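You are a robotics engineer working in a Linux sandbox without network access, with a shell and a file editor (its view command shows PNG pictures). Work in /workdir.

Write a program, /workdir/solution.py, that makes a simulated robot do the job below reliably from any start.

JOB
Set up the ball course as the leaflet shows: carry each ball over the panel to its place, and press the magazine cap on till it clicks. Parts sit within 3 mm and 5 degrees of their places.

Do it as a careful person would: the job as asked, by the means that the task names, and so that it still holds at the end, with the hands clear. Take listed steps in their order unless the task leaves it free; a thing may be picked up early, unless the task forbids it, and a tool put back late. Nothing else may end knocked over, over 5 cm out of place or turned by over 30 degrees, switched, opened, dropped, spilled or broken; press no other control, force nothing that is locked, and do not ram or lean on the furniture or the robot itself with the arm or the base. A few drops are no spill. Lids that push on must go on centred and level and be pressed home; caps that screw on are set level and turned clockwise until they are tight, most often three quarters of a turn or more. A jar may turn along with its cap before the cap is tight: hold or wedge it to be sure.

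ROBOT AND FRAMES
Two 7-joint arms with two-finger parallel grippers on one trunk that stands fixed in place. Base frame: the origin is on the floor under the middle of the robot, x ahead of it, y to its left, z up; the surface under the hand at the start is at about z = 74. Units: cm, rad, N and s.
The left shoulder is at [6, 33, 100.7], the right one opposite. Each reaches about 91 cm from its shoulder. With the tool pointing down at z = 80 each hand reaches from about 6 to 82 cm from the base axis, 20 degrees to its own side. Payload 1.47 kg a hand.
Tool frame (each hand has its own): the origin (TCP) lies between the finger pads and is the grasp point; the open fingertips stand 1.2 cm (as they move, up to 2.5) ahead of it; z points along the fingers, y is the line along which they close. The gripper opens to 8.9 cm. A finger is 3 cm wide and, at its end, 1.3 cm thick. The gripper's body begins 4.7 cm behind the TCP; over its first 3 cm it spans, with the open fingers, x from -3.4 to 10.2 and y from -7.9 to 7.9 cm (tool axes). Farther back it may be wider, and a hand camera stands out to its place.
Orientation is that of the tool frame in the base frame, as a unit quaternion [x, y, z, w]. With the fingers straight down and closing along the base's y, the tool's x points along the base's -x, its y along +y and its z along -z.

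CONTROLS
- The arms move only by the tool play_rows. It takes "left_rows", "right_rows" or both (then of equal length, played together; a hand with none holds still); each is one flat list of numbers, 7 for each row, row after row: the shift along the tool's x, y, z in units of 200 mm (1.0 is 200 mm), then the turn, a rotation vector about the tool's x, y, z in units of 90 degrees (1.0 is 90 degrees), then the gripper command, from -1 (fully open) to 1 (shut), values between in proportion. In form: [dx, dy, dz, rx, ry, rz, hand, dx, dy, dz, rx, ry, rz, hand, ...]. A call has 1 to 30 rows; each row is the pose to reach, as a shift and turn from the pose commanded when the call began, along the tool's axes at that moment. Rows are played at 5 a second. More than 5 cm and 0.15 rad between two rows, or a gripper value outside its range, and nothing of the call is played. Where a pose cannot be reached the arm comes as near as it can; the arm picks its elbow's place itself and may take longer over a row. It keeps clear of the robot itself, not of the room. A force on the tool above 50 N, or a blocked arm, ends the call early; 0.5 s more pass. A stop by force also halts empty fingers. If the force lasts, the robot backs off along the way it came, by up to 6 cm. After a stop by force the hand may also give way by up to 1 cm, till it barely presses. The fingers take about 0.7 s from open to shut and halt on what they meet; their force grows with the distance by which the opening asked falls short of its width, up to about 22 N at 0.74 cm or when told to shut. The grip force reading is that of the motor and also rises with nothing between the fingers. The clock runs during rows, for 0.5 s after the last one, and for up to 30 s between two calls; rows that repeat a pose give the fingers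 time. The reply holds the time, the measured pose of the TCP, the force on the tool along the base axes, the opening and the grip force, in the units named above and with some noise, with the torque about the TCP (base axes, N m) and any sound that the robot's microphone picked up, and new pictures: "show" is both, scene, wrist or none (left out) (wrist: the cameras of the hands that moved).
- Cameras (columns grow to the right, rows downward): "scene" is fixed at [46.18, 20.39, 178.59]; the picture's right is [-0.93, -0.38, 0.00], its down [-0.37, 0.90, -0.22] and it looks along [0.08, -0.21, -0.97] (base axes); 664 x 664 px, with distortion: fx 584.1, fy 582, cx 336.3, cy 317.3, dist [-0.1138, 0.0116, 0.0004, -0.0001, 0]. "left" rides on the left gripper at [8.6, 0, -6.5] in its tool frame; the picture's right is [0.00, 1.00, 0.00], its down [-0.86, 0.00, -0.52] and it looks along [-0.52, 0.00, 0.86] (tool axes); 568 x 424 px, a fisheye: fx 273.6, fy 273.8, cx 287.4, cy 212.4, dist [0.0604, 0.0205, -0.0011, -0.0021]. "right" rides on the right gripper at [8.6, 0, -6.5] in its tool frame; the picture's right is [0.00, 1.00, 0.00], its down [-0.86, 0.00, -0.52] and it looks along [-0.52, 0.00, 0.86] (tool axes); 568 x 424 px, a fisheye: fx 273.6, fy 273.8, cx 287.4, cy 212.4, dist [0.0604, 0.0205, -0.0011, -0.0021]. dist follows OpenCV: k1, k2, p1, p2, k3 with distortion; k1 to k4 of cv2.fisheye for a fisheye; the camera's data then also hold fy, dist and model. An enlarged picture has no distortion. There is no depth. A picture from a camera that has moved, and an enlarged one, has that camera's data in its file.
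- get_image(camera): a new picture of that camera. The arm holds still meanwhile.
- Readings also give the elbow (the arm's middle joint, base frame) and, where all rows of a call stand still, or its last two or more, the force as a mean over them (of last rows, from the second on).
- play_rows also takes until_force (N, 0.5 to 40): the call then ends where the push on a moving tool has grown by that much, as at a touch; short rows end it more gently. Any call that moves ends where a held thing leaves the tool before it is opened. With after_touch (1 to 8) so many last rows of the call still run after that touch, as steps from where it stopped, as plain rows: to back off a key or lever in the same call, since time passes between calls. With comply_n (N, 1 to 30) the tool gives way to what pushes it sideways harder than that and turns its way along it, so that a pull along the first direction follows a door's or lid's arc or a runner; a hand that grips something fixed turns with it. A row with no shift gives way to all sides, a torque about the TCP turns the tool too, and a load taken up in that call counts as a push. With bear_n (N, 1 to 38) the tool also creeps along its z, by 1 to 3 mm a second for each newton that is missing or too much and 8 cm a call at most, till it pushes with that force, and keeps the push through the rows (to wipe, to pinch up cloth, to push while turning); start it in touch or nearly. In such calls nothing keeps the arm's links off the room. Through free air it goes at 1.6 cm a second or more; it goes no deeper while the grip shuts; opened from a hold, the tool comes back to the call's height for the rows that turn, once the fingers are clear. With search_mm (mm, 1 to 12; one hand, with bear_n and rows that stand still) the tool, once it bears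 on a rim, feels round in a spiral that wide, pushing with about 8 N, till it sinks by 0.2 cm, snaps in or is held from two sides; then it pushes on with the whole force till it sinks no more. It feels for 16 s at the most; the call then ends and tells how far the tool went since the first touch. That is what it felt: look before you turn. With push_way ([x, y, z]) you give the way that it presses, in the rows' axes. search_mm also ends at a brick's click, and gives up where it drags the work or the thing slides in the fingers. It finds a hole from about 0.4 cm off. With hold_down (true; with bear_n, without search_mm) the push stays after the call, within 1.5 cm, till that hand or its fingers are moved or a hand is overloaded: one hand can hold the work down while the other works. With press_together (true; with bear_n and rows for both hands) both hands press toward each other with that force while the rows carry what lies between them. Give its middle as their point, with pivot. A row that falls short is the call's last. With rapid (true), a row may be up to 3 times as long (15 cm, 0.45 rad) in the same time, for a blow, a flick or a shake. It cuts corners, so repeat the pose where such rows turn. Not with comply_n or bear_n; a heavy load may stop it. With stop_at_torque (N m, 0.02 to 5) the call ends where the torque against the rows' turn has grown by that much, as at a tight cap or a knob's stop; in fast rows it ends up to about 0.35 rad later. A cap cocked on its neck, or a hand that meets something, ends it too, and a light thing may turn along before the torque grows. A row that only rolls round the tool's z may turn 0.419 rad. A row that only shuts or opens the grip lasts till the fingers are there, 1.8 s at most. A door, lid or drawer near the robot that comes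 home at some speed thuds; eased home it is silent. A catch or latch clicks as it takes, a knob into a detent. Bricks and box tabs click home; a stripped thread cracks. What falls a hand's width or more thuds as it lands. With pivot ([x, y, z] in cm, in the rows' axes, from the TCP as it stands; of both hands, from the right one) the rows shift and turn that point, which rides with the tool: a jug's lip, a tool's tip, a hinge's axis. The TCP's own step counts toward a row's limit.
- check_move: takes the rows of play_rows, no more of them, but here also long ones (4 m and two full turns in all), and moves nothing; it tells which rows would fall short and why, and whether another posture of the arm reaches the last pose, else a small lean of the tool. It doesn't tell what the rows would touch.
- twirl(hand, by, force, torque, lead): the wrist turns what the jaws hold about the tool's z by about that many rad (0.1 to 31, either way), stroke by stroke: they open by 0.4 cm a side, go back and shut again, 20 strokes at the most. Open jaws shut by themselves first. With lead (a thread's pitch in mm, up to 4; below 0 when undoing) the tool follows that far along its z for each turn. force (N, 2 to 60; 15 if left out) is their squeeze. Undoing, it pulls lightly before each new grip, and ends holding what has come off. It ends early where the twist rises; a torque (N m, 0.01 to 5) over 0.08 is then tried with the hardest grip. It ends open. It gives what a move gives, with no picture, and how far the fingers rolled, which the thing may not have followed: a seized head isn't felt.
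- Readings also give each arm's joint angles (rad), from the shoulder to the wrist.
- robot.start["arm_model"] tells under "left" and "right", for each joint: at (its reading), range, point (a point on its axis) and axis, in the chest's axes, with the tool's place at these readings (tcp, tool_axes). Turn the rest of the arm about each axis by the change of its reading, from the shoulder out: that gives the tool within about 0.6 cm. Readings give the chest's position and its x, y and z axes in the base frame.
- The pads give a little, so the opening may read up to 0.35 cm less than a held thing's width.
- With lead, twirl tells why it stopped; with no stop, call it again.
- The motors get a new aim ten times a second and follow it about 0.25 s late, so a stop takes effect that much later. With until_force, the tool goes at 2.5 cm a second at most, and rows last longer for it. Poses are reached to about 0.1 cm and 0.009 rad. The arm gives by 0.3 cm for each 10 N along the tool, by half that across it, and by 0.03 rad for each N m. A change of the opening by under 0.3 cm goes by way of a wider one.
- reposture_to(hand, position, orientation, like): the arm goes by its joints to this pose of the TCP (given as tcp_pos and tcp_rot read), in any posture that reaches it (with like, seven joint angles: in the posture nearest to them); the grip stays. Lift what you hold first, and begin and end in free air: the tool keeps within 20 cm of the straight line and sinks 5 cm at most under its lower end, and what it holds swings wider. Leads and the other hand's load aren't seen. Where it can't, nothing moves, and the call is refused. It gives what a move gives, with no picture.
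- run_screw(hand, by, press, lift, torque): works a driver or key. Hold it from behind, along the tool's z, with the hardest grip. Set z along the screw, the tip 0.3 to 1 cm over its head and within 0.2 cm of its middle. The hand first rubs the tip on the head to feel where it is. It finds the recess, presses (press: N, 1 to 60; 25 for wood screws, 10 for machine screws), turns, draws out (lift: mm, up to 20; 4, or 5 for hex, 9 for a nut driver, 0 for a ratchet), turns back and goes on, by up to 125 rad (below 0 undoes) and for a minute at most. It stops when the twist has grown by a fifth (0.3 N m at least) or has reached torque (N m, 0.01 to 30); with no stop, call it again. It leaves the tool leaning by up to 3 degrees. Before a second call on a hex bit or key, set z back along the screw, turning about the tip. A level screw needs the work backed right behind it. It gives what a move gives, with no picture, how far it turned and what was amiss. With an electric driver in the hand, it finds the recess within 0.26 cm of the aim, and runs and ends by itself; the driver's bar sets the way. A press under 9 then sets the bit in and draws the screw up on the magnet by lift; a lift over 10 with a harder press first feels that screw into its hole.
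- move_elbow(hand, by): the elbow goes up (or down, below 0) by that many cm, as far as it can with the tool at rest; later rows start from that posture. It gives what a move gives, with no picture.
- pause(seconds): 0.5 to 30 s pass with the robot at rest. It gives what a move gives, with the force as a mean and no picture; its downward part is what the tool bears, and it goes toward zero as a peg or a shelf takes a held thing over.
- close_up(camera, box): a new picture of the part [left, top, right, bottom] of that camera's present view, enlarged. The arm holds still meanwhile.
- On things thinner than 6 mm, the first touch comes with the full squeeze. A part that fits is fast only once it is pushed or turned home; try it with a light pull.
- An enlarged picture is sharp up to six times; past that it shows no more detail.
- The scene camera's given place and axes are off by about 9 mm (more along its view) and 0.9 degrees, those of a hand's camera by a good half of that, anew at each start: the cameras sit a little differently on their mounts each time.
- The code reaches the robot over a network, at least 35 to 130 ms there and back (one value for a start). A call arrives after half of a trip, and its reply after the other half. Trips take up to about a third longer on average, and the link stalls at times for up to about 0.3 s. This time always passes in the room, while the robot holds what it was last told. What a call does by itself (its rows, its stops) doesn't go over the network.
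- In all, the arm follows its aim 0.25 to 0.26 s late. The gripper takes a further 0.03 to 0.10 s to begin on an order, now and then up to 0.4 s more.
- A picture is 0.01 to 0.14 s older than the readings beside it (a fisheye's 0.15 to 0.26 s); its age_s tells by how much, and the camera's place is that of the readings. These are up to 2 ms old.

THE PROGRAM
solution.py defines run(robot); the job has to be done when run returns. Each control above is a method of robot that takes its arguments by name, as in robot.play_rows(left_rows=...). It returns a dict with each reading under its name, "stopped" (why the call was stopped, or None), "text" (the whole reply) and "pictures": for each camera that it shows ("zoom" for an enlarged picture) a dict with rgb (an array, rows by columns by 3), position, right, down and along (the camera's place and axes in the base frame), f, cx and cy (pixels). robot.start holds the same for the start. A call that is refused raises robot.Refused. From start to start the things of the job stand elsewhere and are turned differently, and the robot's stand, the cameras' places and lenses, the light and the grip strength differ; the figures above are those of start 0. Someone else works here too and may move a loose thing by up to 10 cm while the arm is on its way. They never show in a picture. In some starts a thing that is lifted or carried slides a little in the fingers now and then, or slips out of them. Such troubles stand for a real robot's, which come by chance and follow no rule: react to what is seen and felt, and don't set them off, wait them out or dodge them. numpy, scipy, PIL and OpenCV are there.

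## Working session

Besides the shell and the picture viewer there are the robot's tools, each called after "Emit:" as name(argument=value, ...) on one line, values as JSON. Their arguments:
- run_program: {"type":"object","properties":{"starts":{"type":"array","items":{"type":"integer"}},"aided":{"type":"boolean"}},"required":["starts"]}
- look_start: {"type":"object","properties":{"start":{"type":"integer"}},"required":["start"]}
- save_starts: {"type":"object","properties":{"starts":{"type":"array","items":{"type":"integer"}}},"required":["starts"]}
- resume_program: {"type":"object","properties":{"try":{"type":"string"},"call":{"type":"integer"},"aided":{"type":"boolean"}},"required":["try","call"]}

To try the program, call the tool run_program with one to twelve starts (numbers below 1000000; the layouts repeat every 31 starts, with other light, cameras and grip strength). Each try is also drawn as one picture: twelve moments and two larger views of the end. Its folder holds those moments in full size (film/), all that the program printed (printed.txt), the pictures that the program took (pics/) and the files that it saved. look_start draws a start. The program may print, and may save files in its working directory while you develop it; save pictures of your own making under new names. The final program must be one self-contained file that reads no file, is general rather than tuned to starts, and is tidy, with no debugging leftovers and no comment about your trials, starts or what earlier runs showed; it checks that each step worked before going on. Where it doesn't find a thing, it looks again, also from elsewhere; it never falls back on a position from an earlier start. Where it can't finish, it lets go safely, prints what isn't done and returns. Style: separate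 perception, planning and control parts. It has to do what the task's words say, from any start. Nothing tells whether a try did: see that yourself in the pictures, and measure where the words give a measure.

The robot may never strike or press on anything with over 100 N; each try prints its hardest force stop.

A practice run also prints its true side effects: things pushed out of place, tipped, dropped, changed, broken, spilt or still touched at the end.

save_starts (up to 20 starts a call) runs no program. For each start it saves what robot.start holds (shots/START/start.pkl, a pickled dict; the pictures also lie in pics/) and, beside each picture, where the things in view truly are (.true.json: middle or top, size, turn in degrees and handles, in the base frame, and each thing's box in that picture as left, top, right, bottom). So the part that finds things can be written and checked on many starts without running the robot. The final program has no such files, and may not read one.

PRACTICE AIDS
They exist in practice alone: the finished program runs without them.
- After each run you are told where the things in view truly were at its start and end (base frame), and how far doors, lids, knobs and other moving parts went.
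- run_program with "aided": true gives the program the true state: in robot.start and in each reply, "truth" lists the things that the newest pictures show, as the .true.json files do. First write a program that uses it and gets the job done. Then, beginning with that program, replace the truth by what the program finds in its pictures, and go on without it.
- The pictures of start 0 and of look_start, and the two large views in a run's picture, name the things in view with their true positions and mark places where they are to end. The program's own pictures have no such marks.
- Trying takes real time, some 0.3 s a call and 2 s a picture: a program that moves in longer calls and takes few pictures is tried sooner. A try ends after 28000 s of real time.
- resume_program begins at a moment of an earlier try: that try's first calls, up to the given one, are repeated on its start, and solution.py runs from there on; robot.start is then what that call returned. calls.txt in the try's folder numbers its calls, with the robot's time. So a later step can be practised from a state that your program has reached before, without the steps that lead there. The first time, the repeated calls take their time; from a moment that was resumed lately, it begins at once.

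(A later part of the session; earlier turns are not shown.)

Emit:
run_program(starts=[335,336,337,338,339,340,341,342,343,344,345,346], aided=true)

```text
start 335: the program ran to its end; ended at 495 s after 323 calls; force stops 0; side effects: none; picture: runs/050_start335/film.png
truly, at the start (base frame, cm): magazine tube middle [61.4, 35.7, 80.1], turned -121.0 degrees; tall ball stand middle [75.0, 15.7, 79.4], turned 57.0 degrees; short ball stand middle [48.7, -7.5, 77.4], turned -87.0 degrees; hurdle plate middle [53.0, 9.8, 79.0], turned -84.0 degrees; practice ball middle [47.8, -26.3, 75.9], turned 153.0 degrees; practice ball middle [79.5, -28.1, 75.9], turned -65.0 degrees; practice ball middle [48.3, -15.6, 75.9], turned -114.0 degrees; practice ball middle [46.6, -33.0, 75.9], turned -21.0 degrees; practice ball middle [71.2, -40.0, 75.9], turned 167.0 degrees; magazine cap middle [79.2, -2.8, 74.9], turned -178.0 degrees; ball rack middle [61.5, -28.5, 74.5], turned -90.0 degrees; parts rack middle [52.3, 16.8, 75.3], turned -84.0 degrees
truly, at the end (base frame, cm): magazine tube middle [65.5, 11.5, 83.7], turned -141.0 degrees; tall ball stand middle [69.5, -11.0, 82.8], turned 106.0 degrees; short ball stand middle [61.5, -11.0, 80.8], turned -97.0 degrees; hurdle plate middle [65.5, 0.1, 81.2], turned -180.0 degrees; practice ball middle [65.5, 11.6, 79.5], turned -163.0 degrees; practice ball middle [65.5, 11.4, 83.3], turned -20.0 degrees; practice ball middle [69.5, -11.0, 89.6], turned -1.0 degrees; practice ball middle [61.5, -11.0, 85.6], turned -112.0 degrees; magazine cap middle [65.5, 11.5, 89.9], turned -129.0 degrees
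The ball course is set up.
real 825 cpu 96

start 336: the program ran to its end; ended at 465 s after 292 calls; force stops 0; side effects: none; picture: runs/050_start336/film.png
truly, at the start (base frame, cm): magazine tube middle [60.5, 22.8, 80.1], turned -59.0 degrees; tall ball stand middle [39.5, 10.2, 79.4], turned 178.0 degrees; short ball stand middle [49.2, 28.1, 77.4], turned 49.0 degrees; hurdle plate middle [33.0, 1.4, 79.0], turned -86.0 degrees; practice ball middle [39.4, -11.9, 75.9], turned -151.0 degrees; practice ball middle [32.8, -22.4, 75.9], turned 95.0 degrees; practice ball middle [40.3, -18.5, 75.9], turned 1.0 degrees; practice ball middle [49.9, -44.2, 75.9], turned -54.0 degrees; practice ball middle [63.0, -34.2, 75.9], turned 30.0 degrees; magazine cap middle [32.2, 27.5, 74.9], turned 61.0 degrees; parts rack middle [32.6, 8.4, 75.3], turned -86.0 degrees; ball rack middle [46.5, -33.5, 74.5], turned -90.0 degrees
truly, at the end (base frame, cm): magazine tube middle [50.5, 6.5, 83.7], turned -80.0 degrees; tall ball stand middle [54.5, -16.0, 82.8], turned 158.0 degrees; short ball stand middle [46.5, -15.9, 80.8], turned 10.0 degrees; hurdle plate middle [50.6, -4.9, 81.2], turned -180.0 degrees; practice ball middle [50.6, 6.6, 79.5], turned -107.0 degrees; practice ball middle [50.4, 6.5, 83.3], turned 116.0 degrees; practice ball middle [50.5, 6.7, 87.1], turned 45.0 degrees; practice ball middle [54.5, -16.0, 89.6], turned 36.0 degrees; practice ball middle [46.5, -15.9, 85.6], turned 60.0 degrees; magazine cap middle [50.5, 6.5, 89.9], turned 71.0 degrees; ball rack middle [46.5, -33.5, 74.5], turned -90.0 degrees
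The ball course is set up.
real 785 cpu 78

start 337: the program ran to its end; ended at 509 s after 333 calls; force stops 0; side effects: none; picture: runs/050_start337/film.png
truly, at the start (base frame, cm): magazine tube middle [55.9, 28.0, 80.1], turned -161.0 degrees; tall ball stand middle [66.2, 27.9, 79.4], turned 48.0 degrees; short ball stand middle [67.0, 19.5, 75.5], turned 93.0 degrees; hurdle plate middle [42.9, 7.5, 79.0], turned -90.0 degrees; practice ball middle [71.8, -18.1, 75.9], turned -78.0 degrees; practice ball middle [68.3, -9.4, 75.9], turned -167.0 degrees; practice ball middle [43.9, -8.7, 75.9], turned -71.0 degrees; practice ball middle [37.4, -10.6, 75.9], turned -115.0 degrees; practice ball middle [58.9, -34.8, 75.9], turned 18.0 degrees; magazine cap middle [49.6, 42.2, 74.9], turned 131.0 degrees; ball rack middle [51.5, -23.5, 74.5], turned -90.0 degrees; parts rack middle [43.0, 14.5, 75.3], turned -90.0 degrees
truly, at the end (base frame, cm): magazine tube middle [55.5, 16.5, 83.7], turned -171.0 degrees; tall ball stand middle [59.5, -5.9, 82.8], turned 9.0 degrees; short ball stand middle [51.5, -6.0, 80.8], turned 80.0 degrees; hurdle plate middle [55.6, 5.0, 81.2], turned -180.0 degrees; practice ball middle [55.4, 16.4, 79.5], turned -36.0 degrees; practice ball middle [55.5, 16.6, 83.3], turned -138.0 degrees; practice ball middle [59.5, -5.9, 89.6], turned -115.0 degrees; practice ball middle [51.5, -6.0, 85.6], turned 108.0 degrees; magazine cap middle [55.5, 16.5, 89.9], turned 105.0 degrees
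The ball course is set up.
real 911 cpu 100

start 338: the program ran to its end; ended at 643 s after 359 calls; force stops 0; side effects: none; picture: runs/050_start338/film.png
truly, at the start (base frame, cm): magazine tube middle [61.3, 21.3, 80.1], turned -67.0 degrees; tall ball stand middle [30.5, -11.7, 79.4], turned 116.0 degrees; short ball stand middle [49.4, 32.1, 77.4], turned 7.0 degrees; hurdle plate middle [36.1, 4.4, 79.0], turned -89.0 degrees; practice ball middle [34.3, -13.1, 75.9], turned -9.0 degrees; practice ball middle [40.3, -9.0, 75.9], turned 103.0 degrees; practice ball middle [68.2, -26.6, 75.9], turned -132.0 degrees; practice ball middle [38.9, -16.0, 75.9], turned -123.0 degrees; practice ball middle [30.1, -30.4, 75.9], turned -102.0 degrees; magazine cap middle [61.6, -5.2, 74.9], turned 121.0 degrees; parts rack middle [35.9, 11.4, 75.3], turned -89.0 degrees; ball rack middle [46.5, -33.5, 74.5], turned -90.0 degrees
truly, at the end (base frame, cm): magazine tube middle [50.5, 6.5, 83.7], turned -83.0 degrees; tall ball stand middle [54.5, -16.0, 82.8], turned 96.0 degrees; short ball stand middle [46.5, -16.0, 80.8], turned -42.0 degrees; hurdle plate middle [50.6, -5.0, 81.2], turned 180.0 degrees; practice ball middle [50.5, 6.6, 79.5], turned 41.0 degrees; practice ball middle [50.4, 6.3, 83.3], turned 140.0 degrees; practice ball middle [50.5, 6.6, 87.1], turned -98.0 degrees; practice ball middle [54.5, -16.0, 89.6], turned -100.0 degrees; practice ball middle [46.5, -16.0, 85.6], turned -91.0 degrees; magazine cap middle [50.5, 6.5, 89.9], turned -138.0 degrees; ball rack middle [46.5, -33.5, 74.5], turned -90.0 degrees
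Setback: the tube slipped out of the fingers.
The ball course is set up.
real 1021 cpu 248

start 339: the program ran to its end; ended at 495 s after 310 calls; force stops 0; side effects: none; picture: runs/050_start339/film.png
truly, at the start (base frame, cm): magazine tube middle [66.7, 17.7, 80.1], turned 19.0 degrees; tall ball stand middle [40.9, 2.4, 79.4], turned -167.0 degrees; short ball stand middle [31.6, 31.6, 77.4], turned 64.0 degrees; hurdle plate middle [33.0, 6.7, 79.0], turned -84.0 degrees; practice ball middle [46.8, -40.1, 75.9], turned 153.0 degrees; practice ball middle [40.0, -5.0, 75.9], turned -135.0 degrees; practice ball middle [66.4, -23.1, 75.9], turned 179.0 degrees; practice ball middle [59.2, -24.7, 75.9], turned 117.0 degrees; practice ball middle [35.1, -12.0, 75.9], turned 125.0 degrees; magazine cap middle [50.1, 34.3, 74.9], turned 167.0 degrees; ball rack middle [46.5, -28.5, 74.5], turned -90.0 degrees; parts rack middle [32.2, 13.7, 75.3], turned -84.0 degrees
truly, at the end (base frame, cm): magazine tube middle [50.5, 11.5, 83.7], turned -1.0 degrees; tall ball stand middle [54.5, -11.0, 82.8], turned 163.0 degrees; short ball stand middle [46.5, -11.0, 80.8], turned 14.0 degrees; hurdle plate middle [50.5, 0.0, 81.2], turned 0.0 degrees; practice ball middle [50.5, 11.7, 79.5], turned -97.0 degrees; practice ball middle [50.5, 11.4, 83.3], turned -83.0 degrees; practice ball middle [54.5, -11.0, 89.6], turned 148.0 degrees; practice ball middle [46.5, -11.0, 85.6], turned 115.0 degrees; magazine cap middle [50.5, 11.5, 89.9], turned 127.0 degrees; ball rack middle [46.5, -28.5, 74.5], turned -90.0 degrees
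The ball course is set up.
real 827 cpu 129

start 340: the program ran to its end; ended at 796 s after 414 calls; force stops 0; side effects: none; picture: runs/050_start340/film.png
truly, at the start (base frame, cm): magazine tube middle [73.2, 32.4, 80.1], turned 83.0 degrees; tall ball stand middle [77.4, 10.8, 79.4], turned 6.0 degrees; short ball stand middle [66.7, 38.9, 77.4], turned -2.0 degrees; hurdle plate middle [46.0, 16.7, 79.0], turned -88.0 degrees; practice ball middle [57.0, -22.9, 76.4], turned -117.0 degrees; practice ball middle [76.9, -15.3, 75.9], turned -122.0 degrees; practice ball middle [54.8, 0.5, 75.9], turned -161.0 degrees; practice ball middle [55.5, -9.6, 75.9], turned -92.0 degrees; practice ball middle [45.0, -29.3, 75.9], turned 60.0 degrees; magazine cap middle [55.9, 28.4, 74.9], turned 106.0 degrees; parts rack middle [45.7, 23.7, 75.3], turned -88.0 degrees; ball rack middle [60.8, -27.8, 74.5], turned -83.0 degrees
truly, at the end (base frame, cm): magazine tube middle [65.5, 16.6, 83.7], turned 64.0 degrees; tall ball stand middle [69.5, -6.0, 82.8], turned -70.0 degrees; short ball stand middle [61.5, -6.0, 80.8], turned -111.0 degrees; hurdle plate middle [65.5, 5.0, 81.2], turned 0.0 degrees; practice ball middle [65.6, 16.5, 79.5], turned -64.0 degrees; practice ball middle [65.4, 16.6, 83.3], turned -50.0 degrees; practice ball middle [69.5, -6.0, 89.6], turned -51.0 degrees; practice ball middle [61.5, -6.0, 85.6], turned 71.0 degrees; magazine cap middle [65.5, 16.6, 89.9], turned 106.0 degrees
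Setback: the short stand slipped out of the fingers.
Setback: the tall stand slipped out of the fingers.
The ball course is set up.
real 1217 cpu 268

start 341: the program ran to its end; ended at 466 s after 298 calls; force stops 0; side effects: none; picture: runs/050_start341/film.png
truly, at the start (base frame, cm): magazine tube middle [66.1, 31.1, 80.1], turned -91.0 degrees; tall ball stand middle [53.0, 34.3, 79.4], turned -29.0 degrees; short ball stand middle [53.6, 22.7, 75.5], turned 85.0 degrees; hurdle plate middle [47.5, 8.4, 79.0], turned -89.0 degrees; practice ball middle [47.4, -15.9, 75.9], turned 104.0 degrees; practice ball middle [83.4, -13.8, 75.9], turned -177.0 degrees; practice ball middle [54.9, -17.2, 75.9], turned 60.0 degrees; practice ball middle [48.0, -4.2, 75.9], turned 62.0 degrees; practice ball middle [60.7, -44.3, 75.9], turned 19.0 degrees; magazine cap middle [82.0, 22.3, 74.9], turned 174.0 degrees; parts rack middle [47.3, 15.4, 75.3], turned -89.0 degrees; ball rack middle [61.5, -28.5, 74.5], turned -90.0 degrees
truly, at the end (base frame, cm): magazine tube middle [65.5, 11.5, 83.7], turned -111.0 degrees; tall ball stand middle [69.5, -11.0, 82.8], turned -59.0 degrees; short ball stand middle [61.5, -11.0, 80.8], turned 106.0 degrees; hurdle plate middle [65.6, 0.0, 81.2], turned 180.0 degrees; practice ball middle [65.7, 11.5, 79.5], turned 136.0 degrees; practice ball middle [65.4, 11.5, 83.3], turned -161.0 degrees; practice ball middle [69.5, -11.0, 89.6], turned 42.0 degrees; practice ball middle [61.5, -11.0, 85.6], turned 59.0 degrees; magazine cap middle [65.5, 11.5, 89.9], turned 163.0 degrees
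The ball course is set up.
real 736 cpu 99

start 342: the program ran to its end; ended at 450 s after 297 calls; force stops 0; side effects: none; picture: runs/050_start342/film.png
truly, at the start (base frame, cm): magazine tube middle [78.4, 20.9, 80.1], turned 93.0 degrees; tall ball stand middle [58.5, 20.0, 79.4], turned 0.0 degrees; short ball stand middle [73.9, -0.2, 77.4], turned -23.0 degrees; hurdle plate middle [40.0, 4.8, 79.0], turned -97.0 degrees; practice ball middle [37.3, -22.8, 75.9], turned 115.0 degrees; practice ball middle [41.4, -7.3, 75.9], turned 67.0 degrees; practice ball middle [67.7, -18.8, 75.9], turned -108.0 degrees; practice ball middle [47.3, -32.7, 76.4], turned -32.0 degrees; practice ball middle [45.6, -47.0, 75.9], turned 47.0 degrees; magazine cap middle [56.0, 28.1, 74.9], turned 147.0 degrees; parts rack middle [40.9, 11.7, 75.3], turned -97.0 degrees; ball rack middle [52.7, -32.6, 74.5], turned -93.0 degrees
truly, at the end (base frame, cm): magazine tube middle [55.5, 6.6, 83.7], turned 73.0 degrees; tall ball stand middle [59.5, -16.0, 82.8], turned -30.0 degrees; short ball stand middle [51.5, -16.0, 80.8], turned -33.0 degrees; hurdle plate middle [55.6, -5.0, 81.2], turned -180.0 degrees; practice ball middle [55.7, 6.6, 79.5], turned 137.0 degrees; practice ball middle [55.4, 6.5, 83.3], turned 76.0 degrees; practice ball middle [59.5, -16.0, 89.6], turned -21.0 degrees; practice ball middle [51.5, -16.0, 85.6], turned 87.0 degrees; magazine cap middle [55.5, 6.6, 89.9], turned 137.0 degrees; ball rack middle [52.7, -32.6, 74.5], turned -93.0 degrees
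The ball course is set up.
real 791 cpu 89

start 343: the program ran to its end; ended at 465 s after 287 calls; force stops 0; side effects: none; picture: runs/050_start343/film.png
truly, at the start (base frame, cm): magazine tube middle [71.0, 35.7, 80.1], turned -48.0 degrees; tall ball stand middle [67.8, 23.3, 79.4], turned -71.0 degrees; short ball stand middle [36.5, -14.5, 77.4], turned 28.0 degrees; hurdle plate middle [47.1, 13.0, 79.0], turned -90.0 degrees; practice ball middle [79.6, -13.5, 75.9], turned -167.0 degrees; practice ball middle [50.2, -10.4, 75.9], turned 29.0 degrees; practice ball middle [42.2, -26.4, 75.9], turned 44.0 degrees; practice ball middle [56.4, -23.5, 76.4], turned 11.0 degrees; practice ball middle [64.0, -37.1, 75.9], turned 30.0 degrees; magazine cap middle [58.1, 36.2, 74.9], turned 90.0 degrees; ball rack middle [56.5, -23.5, 74.5], turned -90.0 degrees; parts rack middle [47.0, 20.0, 75.3], turned -90.0 degrees
truly, at the end (base frame, cm): magazine tube middle [60.5, 16.6, 83.7], turned -68.0 degrees; tall ball stand middle [64.5, -6.0, 82.8], turned -32.0 degrees; short ball stand middle [56.5, -6.0, 80.8], turned 27.0 degrees; hurdle plate middle [60.5, 5.0, 81.2], turned 0.0 degrees; practice ball middle [60.4, 16.5, 79.5], turned -137.0 degrees; practice ball middle [60.7, 16.6, 83.3], turned -4.0 degrees; practice ball middle [64.5, -6.0, 89.6], turned -60.0 degrees; practice ball middle [56.5, -6.0, 85.6], turned 50.0 degrees; magazine cap middle [60.5, 16.6, 89.9], turned 69.0 degrees
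The ball course is set up.
real 790 cpu 90

start 344: the program ran to its end; ended at 465 s after 318 calls; force stops 0; side effects: none; picture: runs/050_start344/film.png
truly, at the start (base frame, cm): magazine tube middle [63.7, 25.3, 80.1], turned -6.0 degrees; tall ball stand middle [39.2, 36.6, 79.4], turned 46.0 degrees; short ball stand middle [45.6, -7.4, 77.4], turned -132.0 degrees; hurdle plate middle [39.1, 19.6, 79.0], turned -115.0 degrees; practice ball middle [40.3, -30.0, 75.9], turned 165.0 degrees; practice ball middle [36.5, -2.7, 75.9], turned -146.0 degrees; practice ball middle [69.0, -10.2, 75.9], turned -99.0 degrees; practice ball middle [69.7, -27.3, 76.4], turned -91.0 degrees; practice ball middle [50.4, -37.5, 75.9], turned -15.0 degrees; magazine cap middle [60.5, 41.7, 74.9], turned -88.0 degrees; ball rack middle [60.0, -22.0, 74.5], turned -81.0 degrees; parts rack middle [42.0, 25.9, 75.3], turned -115.0 degrees; ring binder middle [77.5, -52.0, 89.9], turned -90.0 degrees
truly, at the end (base frame, cm): magazine tube middle [55.5, 16.5, 83.7], turned -15.0 degrees; tall ball stand middle [59.5, -6.0, 82.8], turned -4.0 degrees; short ball stand middle [51.5, -6.0, 80.8], turned -133.0 degrees; hurdle plate middle [55.6, 5.0, 81.2], turned -180.0 degrees; practice ball middle [55.4, 16.4, 79.5], turned -165.0 degrees; practice ball middle [55.6, 16.6, 83.3], turned -97.0 degrees; practice ball middle [59.5, -6.0, 89.6], turned -31.0 degrees; practice ball middle [51.5, -6.0, 85.6], turned 35.0 degrees; magazine cap middle [55.5, 16.5, 89.9], turned -97.0 degrees; parts rack middle [42.0, 25.9, 75.3], turned -115.0 degrees
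The ball course is set up.
real 773 cpu 94

start 345: the program ran to its end; ended at 481 s after 314 calls; force stops 0; side effects: none; picture: runs/050_start345/film.png
truly, at the start (base frame, cm): magazine tube middle [79.5, 11.6, 80.1], turned 157.0 degrees; tall ball stand middle [55.0, 12.4, 79.4], turned 87.0 degrees; short ball stand middle [48.9, 34.1, 77.4], turned -89.0 degrees; hurdle plate middle [45.5, -1.2, 79.0], turned -94.0 degrees; practice ball middle [55.1, -11.0, 75.9], turned 21.0 degrees; practice ball middle [48.3, -17.0, 75.9], turned 57.0 degrees; practice ball middle [71.6, -39.5, 76.4], turned 9.0 degrees; practice ball middle [48.0, -23.5, 75.9], turned -3.0 degrees; practice ball middle [77.2, -12.2, 75.9], turned 121.0 degrees; magazine cap middle [54.5, 25.6, 74.9], turned -126.0 degrees; parts rack middle [46.0, 5.8, 75.3], turned -94.0 degrees
truly, at the end (base frame, cm): magazine tube middle [65.6, 11.5, 83.7], turned 157.0 degrees; tall ball stand middle [69.5, -11.0, 82.8], turned 58.0 degrees; short ball stand middle [61.5, -11.0, 80.8], turned -129.0 degrees; hurdle plate middle [65.6, 0.0, 81.2], turned -180.0 degrees; practice ball middle [65.4, 11.4, 79.5], turned -18.0 degrees; practice ball middle [65.7, 11.6, 83.3], turned 91.0 degrees; practice ball middle [65.4, 11.4, 87.1], turned 97.0 degrees; practice ball middle [69.5, -11.0, 89.6], turned 17.0 degrees; practice ball middle [61.5, -11.0, 85.6], turned 129.0 degrees; magazine cap middle [65.6, 11.5, 89.9], turned -157.0 degrees
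The ball course is set up.
real 707 cpu 88

start 346: the program ran to its end; ended at 474 s after 295 calls; force stops 0; side effects: none; picture: runs/050_start346/film.png
truly, at the start (base frame, cm): magazine tube middle [49.0, 21.8, 80.1], turned 41.0 degrees; tall ball stand middle [46.4, -12.3, 79.4], turned 55.0 degrees; short ball stand middle [37.9, 11.3, 78.2], turned -180.0 degrees; hurdle plate middle [40.8, -0.9, 79.0], turned -90.0 degrees; practice ball middle [35.6, -19.3, 75.9], turned 80.0 degrees; practice ball middle [67.4, -22.8, 75.9], turned -79.0 degrees; practice ball middle [48.2, -28.7, 76.4], turned -16.0 degrees; practice ball middle [43.2, -44.3, 75.9], turned -117.0 degrees; practice ball middle [62.5, -43.7, 75.9], turned 59.0 degrees; magazine cap middle [75.3, 22.9, 74.9], turned 2.0 degrees; parts rack middle [40.8, 6.1, 75.3], turned -90.0 degrees; ball rack middle [50.6, -31.3, 74.5], turned -101.0 degrees
truly, at the end (base frame, cm): magazine tube middle [55.5, 6.5, 83.7], turned 21.0 degrees; tall ball stand middle [59.5, -16.0, 82.8], turned 85.0 degrees; short ball stand middle [51.5, -16.0, 80.8], turned 120.0 degrees; hurdle plate middle [55.6, -5.0, 81.2], turned -180.0 degrees; practice ball middle [55.6, 6.5, 79.5], turned 109.0 degrees; practice ball middle [55.3, 6.5, 83.3], turned -8.0 degrees; practice ball middle [59.5, -16.0, 89.6], turned -87.0 degrees; practice ball middle [51.5, -16.0, 85.6], turned 88.0 degrees; magazine cap middle [55.5, 6.5, 89.9], turned -19.0 degrees; ball rack middle [50.6, -31.3, 74.5], turned -101.0 degrees
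The ball course is set up.
real 801 cpu 82
```

```bash
cd /workdir && for s in 338 340; do echo == $s; grep -E ">>|PLAN|CLEAR|CANNOT|MOVED|TRUE slide|call " runs/050_start$s/dev.log | cut -c1-170; done; grep -E "MOVED|UNWIND|BEYOND|CRASH" runs/050_*/dev.log | cut -c1-150
```

```text
== 338
 22  24 CLEAR tall stand [ 32.53 -48.99  74.02]
 22  24 PLAN tall stand right 0.0 gap 1.65 [ 31. -12.  85.  40.  -0.   0.] [ 33. -49.  85. -30.  -0.   0.]
 46  87    call play_rows None stopped in row 5 (right hand): the force on the tool changed by as much as was asked; the 
 52  92 PLAN hurdle plate right 0.1 gap 2.00 [36.  4. 83. 91.  0.  0.] [51. -5. 85.  0.  0. -0.]
 76 140    call play_rows None stopped in row 7 (right hand): the force on the tool changed by as much as was asked; the 
 82 145 PLAN tube left 0.0 gap 2.00 [ 61.  21.  85. -10.   0.   0.] [ 51.   7.  89. -30.   0.  -0.]
 96 175    call play_rows thud stopped in row 13 (left hand): the held thing left the tool; the commanded pose is now the
 96 175    TRUE slide tube [ 17.1 -98.2  88.9] tilt 0 at [58.2, 16.8, 80.1] open 0.0
 96 175 >> Setback: the tube slipped out of the fingers.
115 199 PLAN tube left 0.0 gap 2.00 [ 58.  17.  85. -20.   0.   0.] [ 51.   7.  89. -30.   0.  -0.]
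138 259    call play_rows None stopped in row 6 (left hand): the force on the tool changed by as much as was asked; the c
144 265 PLAN black ball right 1.3 gap 1.78 [ 34. -13.  77. -10.  -0.   0.] [50.  6. 93. 40. -0.  0.]
164 308    call play_rows thud 
167 312 PLAN white ball right 3.9 gap 0.64 [40. -9. 77. -0.  6.  0.] [50.  6. 93. 40. -0.  0.]
181 347    TRUE slide white ball [-0.7 -0.1 -2.8] tilt 6 at [50.5, 6.4, 95.0] open 3.76
188 356 PLAN red ball right 1.2 gap 2.00 [ 68. -27.  77.  10.  -0.   0.] [50.  6. 93. 40. -0.  0.]
202 385    TRUE slide red ball [-0.3  0.2 -1.7] tilt 0 at [50.3, 6.6, 94.8] open 3.77
209 395 PLAN cap right 2.6 gap 0.56 [ 61.  -5.  77.  -0. -16.  -0.] [ 50.   6.  92. 100. -16.   0.]
230 447    call play_rows snap stopped in row 19 (right hand): the force on the tool changed by as much as was asked; the
230 447    TRUE slide cap [-1.  -0.  -1.5] tilt 0 at [50.5, 6.5, 89.9] open 5.45
234 450 PLAN short stand left 0.1 gap 2.00 [49. 32. 81. -0.  0.  0.] [ 47. -16.  85. -50.   0.  -0.]
248 476    TRUE slide short stand [ 0.5 -0.1 -3.1] tilt 0 at [46.6, -16.1, 95.5] open 4.16
258 492    call play_rows None stopped in row 8 (left hand): the force on the tool changed by as much as was asked; the c
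264 497 PLAN tall stand right 0.0 gap 2.00 [ 33. -49.  85. -30.   0.  -0.] [ 55. -16.  89.  20.  -0.  -0.]
289 534    TRUE slide tall stand [-1.6  0.3 -0.6] tilt 1 at [54.6, -16.0, 83.3] open 4.06
290 537    call play_rows None stopped in row 8 (right hand): the force on the tool changed by as much as was asked; the 
296 542 PLAN orange ball right 1.4 gap 2.00 [ 30. -30.  77.  10. -10.   0.] [ 46. -16.  87.  20.   0.  -0.]
318 580    call play_rows None stopped in row 8 (right hand): the force on the tool changed by as much as was asked; the 
321 583 PLAN green ball right 2.9 gap 1.25 [ 38. -16.  77. -10.  32.   0.] [ 54. -16.  91.  20.  -0.   0.]
334 610    TRUE slide green ball [-1.2 -0.  -2.7] tilt 62 at [54.4, -16.1, 93.3] open 3.73
339 617    call play_rows None stopped in row 9 (right hand): the force on the tool changed by as much as was asked; the 
359 642 >> The ball course is set up.
359 642 >> real 1021 cpu 248
== 340
 22  22 PLAN hurdle plate left 0.4 gap 2.00 [ 46.  17.  83. -88.   0.  -0.] [66.  5. 85.  0.  0. -0.]
 47  91    call play_rows None stopped in row 9 (left hand): the force on the tool changed by as much as was asked; the c
 53  95 PLAN tube left 0.3 gap 2.00 [73. 32. 85. -0.  0.  0.] [ 66.  17.  89. -20.   0.  -0.]
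 76 136    call play_rows None stopped in row 7 (left hand): the force on the tool changed by as much as was asked; the c
 82 141 PLAN black ball left 3.6 gap 0.65 [ 57. -22.  78. -80.  25.   0.] [ 65.  16.  93. -20.   0.  -0.]
102 187    call play_rows thud 
105 190 PLAN white ball right 3.3 gap 1.83 [ 77. -15.  77. -10.  18.   0.] [65. 16. 92. 50. 32. -0.]
130 236 PLAN red ball left 2.1 gap 1.05 [55.  1. 77. -0. -0.  0.] [ 65.  16.  93. -20.   0.  -0.]
145 270    TRUE slide red ball [-0.2 -0.  -4.7] tilt 1 at [65.4, 16.5, 95.6] open 3.74
152 279 PLAN cap left 0.5 gap 1.91 [ 56.  28.  77. -20.   0.  -0.] [ 65.  16.  92. -20.   0.  -0.]
174 320    call play_rows snap stopped in row 20 (left hand): the force on the tool changed by as much as was asked; the 
178 323 PLAN short stand left 0.4 gap 2.00 [67. 39. 81. 10.  7.  0.] [ 61.  -6.  85. -40.   7.  -0.]
193 355    call play_rows thud stopped in row 19 (left hand): the held thing left the tool; the commanded pose is now the
193 355    TRUE slide short stand [-157.8  -16.6  175.3] tilt 180 at [51.2, 22.3, 77.4] open 0.0
193 355 >> Setback: the short stand slipped out of the fingers.
212 379 PLAN short stand left 0.0 gap 2.00 [51. 22. 81. -0.  0.  0.] [ 46.   0. 112. -40.  -0.   0.]
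212 379 PLAN short stand right 1.0 gap 2.00 [51. 22. 81. 50. 10.  0.] [ 46.  -0. 112.  40.  10.   0.]
212 379 PLAN short stand left 0.0 gap 2.00 [51. 22. 81. -0.  0.  0.] [ 46.   0. 112. -40.  -0.   0.]
234 456    TRUE slide short stand [1.1 0.5 7.9] tilt 89 at [46.1, -3.4, 112.2] open 4.2
246 481    call play_rows None stopped in row 9 (right hand): the force on the tool changed by as much as was asked; the 
252 486 PLAN tall stand left 1.2 gap 1.77 [ 77.  11.  85. -20.  21.   0.] [ 69.  -6.  89. -30.  21.  -0.]
265 516    TRUE slide tall stand [-11.4 -41.   56.2] tilt 69 at [79.6, 14.3, 76.8] open 0.0
265 516 >> Setback: the tall stand slipped out of the fingers.
284 541 CLEAR tall stand [53.11 35.01 74.77]
284 541 PLAN tall stand left 5.5 gap 1.96 [ 81.  18.  79. -33.  20.   8.] [ 63.  35.  80. -90.  -0.   8.]
310 603    call play_rows None stopped in row 7 (left hand): the force on the tool changed by as much as was asked; the c
316 608 PLAN tall stand left 2.3 gap 1.54 [ 64.  35.  77.  -0. -13.   0.] [ 69.  -5.  88. -30.  70.  -0.]
341 662    call play_rows None stopped in row 8 (left hand): the force on the tool changed by as much as was asked; the c
347 666 PLAN orange ball right 1.2 gap 2.00 [ 45. -29.  77.  10.  -0.   0.] [62. -6. 87. 20. -0. -0.]
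352 690 >> UNWIND left [-0.01 -0.31  0.01  1.71 -0.    0.8   0.01]
366 714    TRUE slide orange ball [-0.2  0.6 -2.3] tilt 1 at [61.9, -5.0, 89.6] open 3.75
371 721    call play_rows None stopped in row 11 (right hand): the force on the tool changed by as much as was asked; the
374 724 PLAN green ball right 5.0 gap 0.40 [ 55. -10.  77.   0.  32.   0.] [69. -6. 91. 41. 13.  0.]
388 760    TRUE slide green ball [-1.5  0.2 -2.1] tilt 0 at [55.1, -9.7, 78.9] open 3.76
393 771    call play_rows None stopped in row 10 (right hand): the force on the tool changed by as much as was asked; the
413 796 >> The ball course is set up.
413 796 >> real 1217 cpu 268
runs/050_start337/dev.log:187 285 MOVED [cap]
runs/050_start340/dev.log:352 690 >> UNWIND left [-0.01 -0.31  0.01  1.71 -0.    0.8   0.01]
runs/050_start344/dev.log:169 258 MOVED [cap]
```

Emit:
run_program(starts=[347,348,349,350,351,352,353,354,355,356,357,358], aided=true)

```text
start 347: the program ran to its end; ended at 639 s after 388 calls; force stops 0; side effects: none; picture: runs/051_start347/film.png
truly, at the start (base frame, cm): magazine tube middle [42.6, 27.8, 80.1], turned -96.0 degrees; tall ball stand middle [34.5, 28.7, 79.4], turned -93.0 degrees; short ball stand middle [50.7, 24.8, 77.4], turned -142.0 degrees; hurdle plate middle [38.1, 2.1, 79.0], turned -95.0 degrees; practice ball middle [39.9, -8.7, 75.9], turned -89.0 degrees; practice ball middle [33.5, -12.1, 75.9], turned -79.0 degrees; practice ball middle [64.2, -10.9, 75.9], turned 28.0 degrees; practice ball middle [32.5, -22.6, 75.9], turned 173.0 degrees; practice ball middle [41.0, -44.8, 75.9], turned 117.0 degrees; magazine cap middle [61.0, 22.9, 74.9], turned -120.0 degrees; ball rack middle [46.5, -28.5, 74.5], turned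 -90.0 degrees; parts rack middle [38.6, 9.1, 75.3], turned -95.0 degrees
truly, at the end (base frame, cm): magazine tube middle [50.5, 11.5, 83.7], turned -107.0 degrees; tall ball stand middle [54.5, -11.0, 82.8], turned 122.0 degrees; short ball stand middle [46.5, -11.0, 80.8], turned 165.0 degrees; hurdle plate middle [50.6, 0.1, 81.2], turned -180.0 degrees; practice ball middle [50.4, 11.6, 79.5], turned -36.0 degrees; practice ball middle [50.6, 11.4, 83.3], turned -77.0 degrees; practice ball middle [54.5, -11.0, 89.6], turned 173.0 degrees; practice ball middle [46.5, -11.0, 85.6], turned 157.0 degrees; magazine cap middle [50.5, 11.5, 89.9], turned -157.0 degrees; ball rack middle [46.5, -28.5, 74.5], turned -90.0 degrees
Setback: the tube slid in the fingers.
Setback: the short stand slipped out of the fingers.
The ball course is set up.
real 1109 cpu 253

start 348: the program ran to its end; ended at 449 s after 286 calls; force stops 0; side effects: none; picture: runs/051_start348/film.png
truly, at the start (base frame, cm): magazine tube middle [66.3, -4.3, 80.1], turned 176.0 degrees; tall ball stand middle [43.7, 33.8, 79.4], turned -93.0 degrees; short ball stand middle [38.3, -10.5, 77.4], turned 5.0 degrees; hurdle plate middle [41.1, 3.4, 79.0], turned -94.0 degrees; practice ball middle [36.9, -22.8, 75.9], turned 6.0 degrees; practice ball middle [50.3, -43.2, 75.9], turned -155.0 degrees; practice ball middle [67.0, -27.5, 75.9], turned -133.0 degrees; practice ball middle [41.8, -46.6, 75.9], turned -158.0 degrees; practice ball middle [45.0, -18.5, 75.9], turned 144.0 degrees; magazine cap middle [64.6, 14.9, 74.9], turned 64.0 degrees; parts rack middle [41.5, 10.4, 75.3], turned -94.0 degrees; ball rack middle [51.5, -33.5, 74.5], turned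 -90.0 degrees; leaflet middle [86.2, -5.5, 87.3], turned -93.0 degrees
truly, at the end (base frame, cm): magazine tube middle [55.5, 6.5, 83.7], turned -165.0 degrees; tall ball stand middle [59.5, -16.0, 82.8], turned -133.0 degrees; short ball stand middle [51.5, -16.0, 80.8], turned -5.0 degrees; hurdle plate middle [55.6, -5.0, 81.2], turned 180.0 degrees; practice ball middle [55.6, 6.5, 79.5], turned 29.0 degrees; practice ball middle [55.3, 6.5, 83.3], turned -30.0 degrees; practice ball middle [59.5, -16.0, 89.6], turned -109.0 degrees; practice ball middle [51.5, -16.0, 85.6], turned 160.0 degrees; magazine cap middle [55.5, 6.5, 89.9], turned 13.0 degrees; ball rack middle [51.5, -33.5, 74.5], turned -90.0 degrees
The ball course is set up.
real 781 cpu 99

start 349: the program ran to its end; ended at 458 s after 290 calls; force stops 0; side effects: none; picture: runs/051_start349/film.png
truly, at the start (base frame, cm): magazine tube middle [61.1, 23.4, 80.1], turned 141.0 degrees; tall ball stand middle [33.8, 4.0, 79.4], turned -39.0 degrees; short ball stand middle [45.9, 6.5, 77.4], turned -176.0 degrees; hurdle plate middle [39.0, 3.0, 79.0], turned -90.0 degrees; practice ball middle [41.9, -17.5, 75.9], turned -174.0 degrees; practice ball middle [62.5, -30.2, 76.4], turned 120.0 degrees; practice ball middle [51.9, -49.8, 75.9], turned -100.0 degrees; practice ball middle [43.2, -8.7, 75.9], turned 84.0 degrees; practice ball middle [69.7, -16.3, 75.9], turned -140.0 degrees; magazine cap middle [69.4, 6.1, 74.9], turned 118.0 degrees; parts rack middle [39.0, 10.0, 75.3], turned -90.0 degrees; ball rack middle [52.3, -32.8, 74.5], turned -92.0 degrees
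truly, at the end (base frame, cm): magazine tube middle [55.5, 6.5, 83.7], turned 120.0 degrees; tall ball stand middle [59.5, -16.0, 82.8], turned -69.0 degrees; short ball stand middle [51.5, -16.0, 80.8], turned 163.0 degrees; hurdle plate middle [55.6, -5.0, 81.2], turned 180.0 degrees; practice ball middle [55.5, 6.6, 79.5], turned -154.0 degrees; practice ball middle [55.5, 6.3, 83.3], turned 158.0 degrees; practice ball middle [55.5, 6.6, 87.1], turned -38.0 degrees; practice ball middle [59.5, -16.0, 89.6], turned 104.0 degrees; practice ball middle [51.5, -16.0, 85.6], turned -160.0 degrees; magazine cap middle [55.5, 6.5, 89.9], turned 118.0 degrees; ball rack middle [52.3, -32.8, 74.5], turned -92.0 degrees
The ball course is set up.
real 829 cpu 116

start 350: the program ran to its end; ended at 452 s after 304 calls; force stops 0; side effects: none; picture: runs/051_start350/film.png
truly, at the start (base frame, cm): magazine tube middle [55.9, 25.0, 80.1], turned 135.0 degrees; tall ball stand middle [47.2, 18.5, 79.4], turned 96.0 degrees; short ball stand middle [65.8, 36.7, 77.4], turned -57.0 degrees; hurdle plate middle [37.2, 8.4, 79.0], turned -90.0 degrees; practice ball middle [63.4, -38.4, 75.9], turned 139.0 degrees; practice ball middle [69.2, -6.0, 75.9], turned -139.0 degrees; practice ball middle [41.8, -10.8, 75.9], turned 61.0 degrees; practice ball middle [71.1, -26.7, 75.9], turned -114.0 degrees; practice ball middle [31.9, -3.3, 75.9], turned -158.0 degrees; magazine cap middle [47.3, 32.9, 74.9], turned 165.0 degrees; parts rack middle [37.2, 15.4, 75.3], turned -90.0 degrees; ball rack middle [51.5, -28.5, 74.5], turned -90.0 degrees
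truly, at the end (base frame, cm): magazine tube middle [55.5, 11.6, 83.7], turned 115.0 degrees; tall ball stand middle [59.5, -11.0, 82.8], turned 36.0 degrees; short ball stand middle [51.5, -11.0, 80.8], turned -102.0 degrees; hurdle plate middle [55.6, 0.0, 81.2], turned -180.0 degrees; practice ball middle [55.5, 11.4, 79.5], turned -152.0 degrees; practice ball middle [55.4, 11.7, 83.3], turned -164.0 degrees; practice ball middle [59.5, -11.0, 89.6], turned -104.0 degrees; practice ball middle [51.5, -11.0, 85.6], turned 171.0 degrees; magazine cap middle [55.5, 11.6, 89.9], turned 139.0 degrees; ball rack middle [51.5, -28.5, 74.5], turned -90.0 degrees
The ball course is set up.
real 722 cpu 83

start 351: the program ran to its end; ended at 699 s after 296 calls; force stops 0; side effects: none; picture: runs/051_start351/film.png
truly, at the start (base frame, cm): magazine tube middle [72.0, 34.8, 80.1], turned 31.0 degrees; tall ball stand middle [49.1, 7.8, 79.4], turned -16.0 degrees; short ball stand middle [47.5, -8.0, 77.4], turned 130.0 degrees; hurdle plate middle [41.0, 7.9, 79.0], turned -98.0 degrees; practice ball middle [62.3, -34.6, 75.9], turned -136.0 degrees; practice ball middle [37.6, -3.1, 75.9], turned 37.0 degrees; practice ball middle [41.3, -18.8, 75.9], turned -46.0 degrees; practice ball middle [62.2, -14.4, 75.9], turned -17.0 degrees; practice ball middle [69.3, -26.2, 75.9], turned -71.0 degrees; magazine cap middle [52.6, 36.6, 74.9], turned 168.0 degrees; ball rack middle [56.5, -23.5, 74.5], turned -90.0 degrees; parts rack middle [42.0, 14.9, 75.3], turned -98.0 degrees
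truly, at the end (base frame, cm): magazine tube middle [60.5, 16.6, 83.7], turned 11.0 degrees; tall ball stand middle [64.5, -6.0, 82.8], turned -4.0 degrees; short ball stand middle [56.5, -6.0, 80.8], turned 130.0 degrees; hurdle plate middle [60.6, 5.1, 81.2], turned 0.0 degrees; practice ball middle [60.5, 16.4, 79.5], turned -38.0 degrees; practice ball middle [60.5, 16.7, 83.3], turned -3.0 degrees; practice ball middle [64.5, -6.0, 89.6], turned 104.0 degrees; practice ball middle [56.5, -6.0, 85.6], turned -51.0 degrees; magazine cap middle [60.5, 16.6, 89.9], turned 138.0 degrees
The ball course is set up.
real 1151 cpu 353

start 352: the program ran to its end; ended at 520 s after 322 calls; force stops 0; side effects: none; picture: runs/051_start352/film.png
truly, at the start (base frame, cm): magazine tube middle [70.8, 35.3, 80.1], turned -38.0 degrees; tall ball stand middle [56.0, 1.9, 79.4], turned -118.0 degrees; short ball stand middle [57.8, 30.3, 77.4], turned -93.0 degrees; hurdle plate middle [49.5, 22.2, 79.0], turned -89.0 degrees; practice ball middle [45.2, -25.4, 75.9], turned -117.0 degrees; practice ball middle [65.0, -34.8, 75.9], turned 55.0 degrees; practice ball middle [45.4, -15.8, 75.9], turned 82.0 degrees; practice ball middle [75.0, -18.6, 75.9], turned -96.0 degrees; practice ball middle [44.8, 2.8, 75.9], turned 26.0 degrees; magazine cap middle [69.5, 44.1, 74.9], turned 50.0 degrees; parts rack middle [49.3, 29.2, 75.3], turned -89.0 degrees; ball rack middle [61.5, -18.5, 74.5], turned -90.0 degrees
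truly, at the end (base frame, cm): magazine tube middle [65.5, 21.5, 83.7], turned -48.0 degrees; tall ball stand middle [69.5, -1.0, 82.8], turned -77.0 degrees; short ball stand middle [61.5, -1.0, 80.8], turned 136.0 degrees; hurdle plate middle [65.6, 10.0, 81.2], turned 0.0 degrees; practice ball middle [65.6, 21.4, 79.5], turned -56.0 degrees; practice ball middle [65.4, 21.6, 83.3], turned 112.0 degrees; practice ball middle [69.5, -1.0, 89.6], turned -66.0 degrees; practice ball middle [61.5, -1.0, 85.6], turned 26.0 degrees; magazine cap middle [65.5, 21.5, 89.9], turned 36.0 degrees; parts rack middle [49.3, 29.2, 75.3], turned -89.0 degrees
Setback: the short stand slipped out of the fingers.
The ball course is set up.
real 845 cpu 114

start 353: the program ran to its end; ended at 483 s after 295 calls; force stops 0; side effects: none; picture: runs/051_start353/film.png
truly, at the start (base frame, cm): magazine tube middle [60.6, 40.4, 80.1], turned 102.0 degrees; tall ball stand middle [69.4, 11.6, 79.4], turned 93.0 degrees; short ball stand middle [54.8, 32.6, 77.4], turned -112.0 degrees; hurdle plate middle [44.3, 10.2, 79.0], turned -88.0 degrees; practice ball middle [65.0, -29.9, 76.4], turned -72.0 degrees; practice ball middle [40.2, -26.7, 75.9], turned -59.0 degrees; practice ball middle [40.6, -4.0, 75.9], turned 92.0 degrees; practice ball middle [50.3, -2.6, 75.9], turned 127.0 degrees; practice ball middle [48.6, -19.3, 75.9], turned 133.0 degrees; magazine cap middle [81.7, 21.4, 74.9], turned -155.0 degrees; parts rack middle [44.1, 17.2, 75.3], turned -88.0 degrees; ball rack middle [54.9, -31.6, 74.5], turned -91.0 degrees
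truly, at the end (base frame, cm): magazine tube middle [60.5, 11.5, 83.7], turned 72.0 degrees; tall ball stand middle [64.5, -11.0, 82.8], turned 53.0 degrees; short ball stand middle [56.5, -11.0, 80.8], turned -152.0 degrees; hurdle plate middle [60.5, 0.0, 81.2], turned 180.0 degrees; practice ball middle [60.4, 11.5, 79.5], turned -31.0 degrees; practice ball middle [60.7, 11.5, 83.3], turned -38.0 degrees; practice ball middle [64.5, -11.0, 89.6], turned 147.0 degrees; practice ball middle [56.5, -11.0, 85.6], turned 143.0 degrees; magazine cap middle [60.5, 11.5, 89.9], turned -165.0 degrees
The ball course is set up.
real 827 cpu 110

start 354: the program ran to its end; ended at 431 s after 285 calls; force stops 0; side effects: none; picture: runs/051_start354/film.png
truly, at the start (base frame, cm): magazine tube middle [76.4, 7.8, 80.1], turned 104.0 degrees; tall ball stand middle [55.8, -23.1, 79.4], turned 100.0 degrees; short ball stand middle [58.5, 15.8, 77.4], turned -35.0 degrees; hurdle plate middle [50.1, -0.7, 79.0], turned -84.0 degrees; practice ball middle [77.8, -32.2, 75.9], turned 60.0 degrees; practice ball middle [45.6, -35.7, 75.9], turned 12.0 degrees; practice ball middle [45.9, -27.7, 75.9], turned -110.0 degrees; practice ball middle [63.7, -49.8, 75.9], turned -108.0 degrees; practice ball middle [46.2, -12.0, 75.9], turned -76.0 degrees; magazine cap middle [76.2, 19.8, 74.9], turned 128.0 degrees; parts rack middle [49.4, 6.3, 75.3], turned -84.0 degrees; ball rack middle [61.5, -38.5, 74.5], turned -90.0 degrees
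truly, at the end (base frame, cm): magazine tube middle [65.5, 1.6, 83.7], turned 93.0 degrees; tall ball stand middle [69.5, -21.0, 82.8], turned 108.0 degrees; short ball stand middle [61.5, -21.0, 80.8], turned -75.0 degrees; hurdle plate middle [65.5, -10.0, 81.2], turned -180.0 degrees; practice ball middle [65.6, 1.4, 79.5], turned 82.0 degrees; practice ball middle [65.5, 1.7, 83.3], turned 40.0 degrees; practice ball middle [69.5, -21.0, 89.6], turned -29.0 degrees; practice ball middle [61.5, -21.0, 85.6], turned -87.0 degrees; magazine cap middle [65.5, 1.6, 89.9], turned 108.0 degrees
The ball course is set up.
real 795 cpu 101

start 355: the program ran to its end; ended at 468 s after 313 calls; force stops 0; side effects: none; picture: runs/051_start355/film.png
truly, at the start (base frame, cm): magazine tube middle [71.7, 15.5, 80.1], turned -25.0 degrees; tall ball stand middle [51.3, -2.3, 79.4], turned 178.0 degrees; short ball stand middle [53.7, 29.2, 77.4], turned -149.0 degrees; hurdle plate middle [40.9, 9.2, 79.0], turned -93.0 degrees; practice ball middle [47.1, -9.8, 75.9], turned -130.0 degrees; practice ball middle [70.7, 4.4, 75.9], turned 59.0 degrees; practice ball middle [61.5, -37.6, 75.9], turned -29.0 degrees; practice ball middle [40.9, -20.2, 75.9], turned -108.0 degrees; practice ball middle [44.6, -3.1, 75.9], turned -159.0 degrees; magazine cap middle [62.5, 36.5, 74.9], turned -142.0 degrees; parts rack middle [41.2, 16.2, 75.3], turned -93.0 degrees; ball rack middle [56.5, -23.5, 74.5], turned -90.0 degrees
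truly, at the end (base frame, cm): magazine tube middle [60.5, 16.5, 83.7], turned -25.0 degrees; tall ball stand middle [64.5, -6.0, 82.8], turned -139.0 degrees; short ball stand middle [56.5, -6.0, 80.8], turned 171.0 degrees; hurdle plate middle [60.5, 5.0, 81.2], turned 0.0 degrees; practice ball middle [60.4, 16.4, 79.5], turned -61.0 degrees; practice ball middle [60.6, 16.7, 83.3], turned 96.0 degrees; practice ball middle [64.5, -6.0, 89.6], turned -107.0 degrees; practice ball middle [56.5, -6.0, 85.6], turned -139.0 degrees; magazine cap middle [60.5, 16.5, 89.9], turned -164.0 degrees
The ball course is set up.
real 846 cpu 110

start 356: the program ran to its end; ended at 503 s after 323 calls; force stops 0; side effects: none; picture: runs/051_start356/film.png
truly, at the start (base frame, cm): magazine tube middle [79.5, 5.1, 80.1], turned 67.0 degrees; tall ball stand middle [50.3, 43.4, 79.4], turned -131.0 degrees; short ball stand middle [43.7, 20.9, 75.5], turned 53.0 degrees; hurdle plate middle [52.5, 4.8, 79.0], turned -81.0 degrees; practice ball middle [46.0, -26.4, 75.9], turned 153.0 degrees; practice ball middle [55.5, -12.1, 75.9], turned -22.0 degrees; practice ball middle [78.0, -11.2, 75.9], turned 150.0 degrees; practice ball middle [46.9, -16.6, 75.9], turned -73.0 degrees; practice ball middle [47.6, -5.8, 75.9], turned -168.0 degrees; magazine cap middle [60.8, 31.5, 74.9], turned 40.0 degrees; parts rack middle [51.4, 11.7, 75.3], turned -81.0 degrees; ball rack middle [61.5, -23.5, 74.5], turned -90.0 degrees
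truly, at the end (base frame, cm): magazine tube middle [65.5, 16.5, 83.7], turned 67.0 degrees; tall ball stand middle [69.5, -6.0, 82.8], turned -171.0 degrees; short ball stand middle [61.5, -6.0, 80.8], turned -102.0 degrees; hurdle plate middle [65.5, 5.0, 81.2], turned 0.0 degrees; practice ball middle [65.6, 16.4, 79.5], turned -145.0 degrees; practice ball middle [65.4, 16.6, 83.3], turned -47.0 degrees; practice ball middle [69.5, -6.0, 89.6], turned -73.0 degrees; practice ball middle [61.5, -6.0, 85.6], turned -159.0 degrees; magazine cap middle [65.5, 16.5, 89.9], turned 40.0 degrees
The ball course is set up.
real 887 cpu 117

start 357: the program ran to its end; ended at 481 s after 289 calls; force stops 0; side effects: none; picture: runs/051_start357/film.png
truly, at the start (base frame, cm): magazine tube middle [41.6, 34.1, 80.1], turned -174.0 degrees; tall ball stand middle [53.0, 30.7, 79.4], turned 55.0 degrees; short ball stand middle [69.7, 9.8, 77.4], turned 79.0 degrees; hurdle plate middle [37.6, 4.9, 79.0], turned -101.0 degrees; practice ball middle [44.3, -16.4, 75.9], turned 54.0 degrees; practice ball middle [46.1, -31.1, 76.4], turned -89.0 degrees; practice ball middle [70.8, -4.4, 75.9], turned 171.0 degrees; practice ball middle [37.0, -6.2, 75.9], turned 92.0 degrees; practice ball middle [69.3, -11.8, 75.9], turned -171.0 degrees; magazine cap middle [49.5, 22.3, 74.9], turned 20.0 degrees; parts rack middle [39.0, 11.7, 75.3], turned -101.0 degrees; ball rack middle [55.2, -31.0, 74.5], turned -94.0 degrees
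truly, at the end (base frame, cm): magazine tube middle [55.5, 11.6, 83.7], turned 166.0 degrees; tall ball stand middle [59.5, -10.9, 82.8], turned 10.0 degrees; short ball stand middle [51.5, -11.0, 80.8], turned 50.0 degrees; hurdle plate middle [55.6, 0.0, 81.2], turned -180.0 degrees; practice ball middle [55.4, 11.6, 79.5], turned 84.0 degrees; practice ball middle [55.6, 11.5, 83.3], turned -50.0 degrees; practice ball middle [59.5, -10.9, 89.6], turned 53.0 degrees; practice ball middle [51.5, -11.0, 85.6], turned -171.0 degrees; magazine cap middle [55.5, 11.6, 89.9], turned 79.0 degrees
The ball course is set up.
real 820 cpu 120

start 358: the program ran to its end; ended at 445 s after 293 calls; force stops 0; side effects: none; picture: runs/051_start358/film.png
truly, at the start (base frame, cm): magazine tube middle [60.5, 39.0, 80.1], turned -169.0 degrees; tall ball stand middle [38.2, 33.6, 79.4], turned -175.0 degrees; short ball stand middle [56.5, 24.1, 77.4], turned -146.0 degrees; hurdle plate middle [26.3, 18.5, 79.0], turned -100.0 degrees; practice ball middle [42.5, -4.6, 75.9], turned -117.0 degrees; practice ball middle [32.6, 1.5, 75.9], turned -95.0 degrees; practice ball middle [56.0, 3.7, 75.9], turned 96.0 degrees; practice ball middle [38.9, -24.5, 75.9], turned -141.0 degrees; practice ball middle [29.4, -27.6, 75.9], turned -98.0 degrees; magazine cap middle [49.3, 46.2, 74.9], turned -49.0 degrees; ball rack middle [41.5, -13.5, 74.5], turned -90.0 degrees; parts rack middle [27.5, 25.4, 75.3], turned -100.0 degrees; leaflet middle [74.9, 10.2, 87.3], turned -88.0 degrees; ring binder middle [67.5, -42.0, 89.9], turned -90.0 degrees
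truly, at the end (base frame, cm): magazine tube middle [45.5, 26.5, 83.7], turned 170.0 degrees; tall ball stand middle [49.5, 4.0, 82.8], turned 144.0 degrees; short ball stand middle [41.5, 4.0, 80.8], turned -176.0 degrees; hurdle plate middle [45.6, 15.0, 81.2], turned 180.0 degrees; practice ball middle [45.6, 26.4, 79.5], turned -28.0 degrees; practice ball middle [45.4, 26.6, 83.3], turned -58.0 degrees; practice ball middle [45.6, 26.4, 87.1], turned 95.0 degrees; practice ball middle [49.5, 4.0, 89.6], turned 179.0 degrees; practice ball middle [41.5, 4.0, 85.6], turned -78.0 degrees; magazine cap middle [45.5, 26.5, 89.9], turned -70.0 degrees; parts rack middle [27.5, 25.4, 75.3], turned -100.0 degrees; ring binder middle [67.5, -42.0, 89.9], turned -90.0 degrees
The ball course is set up.
real 741 cpu 88
```

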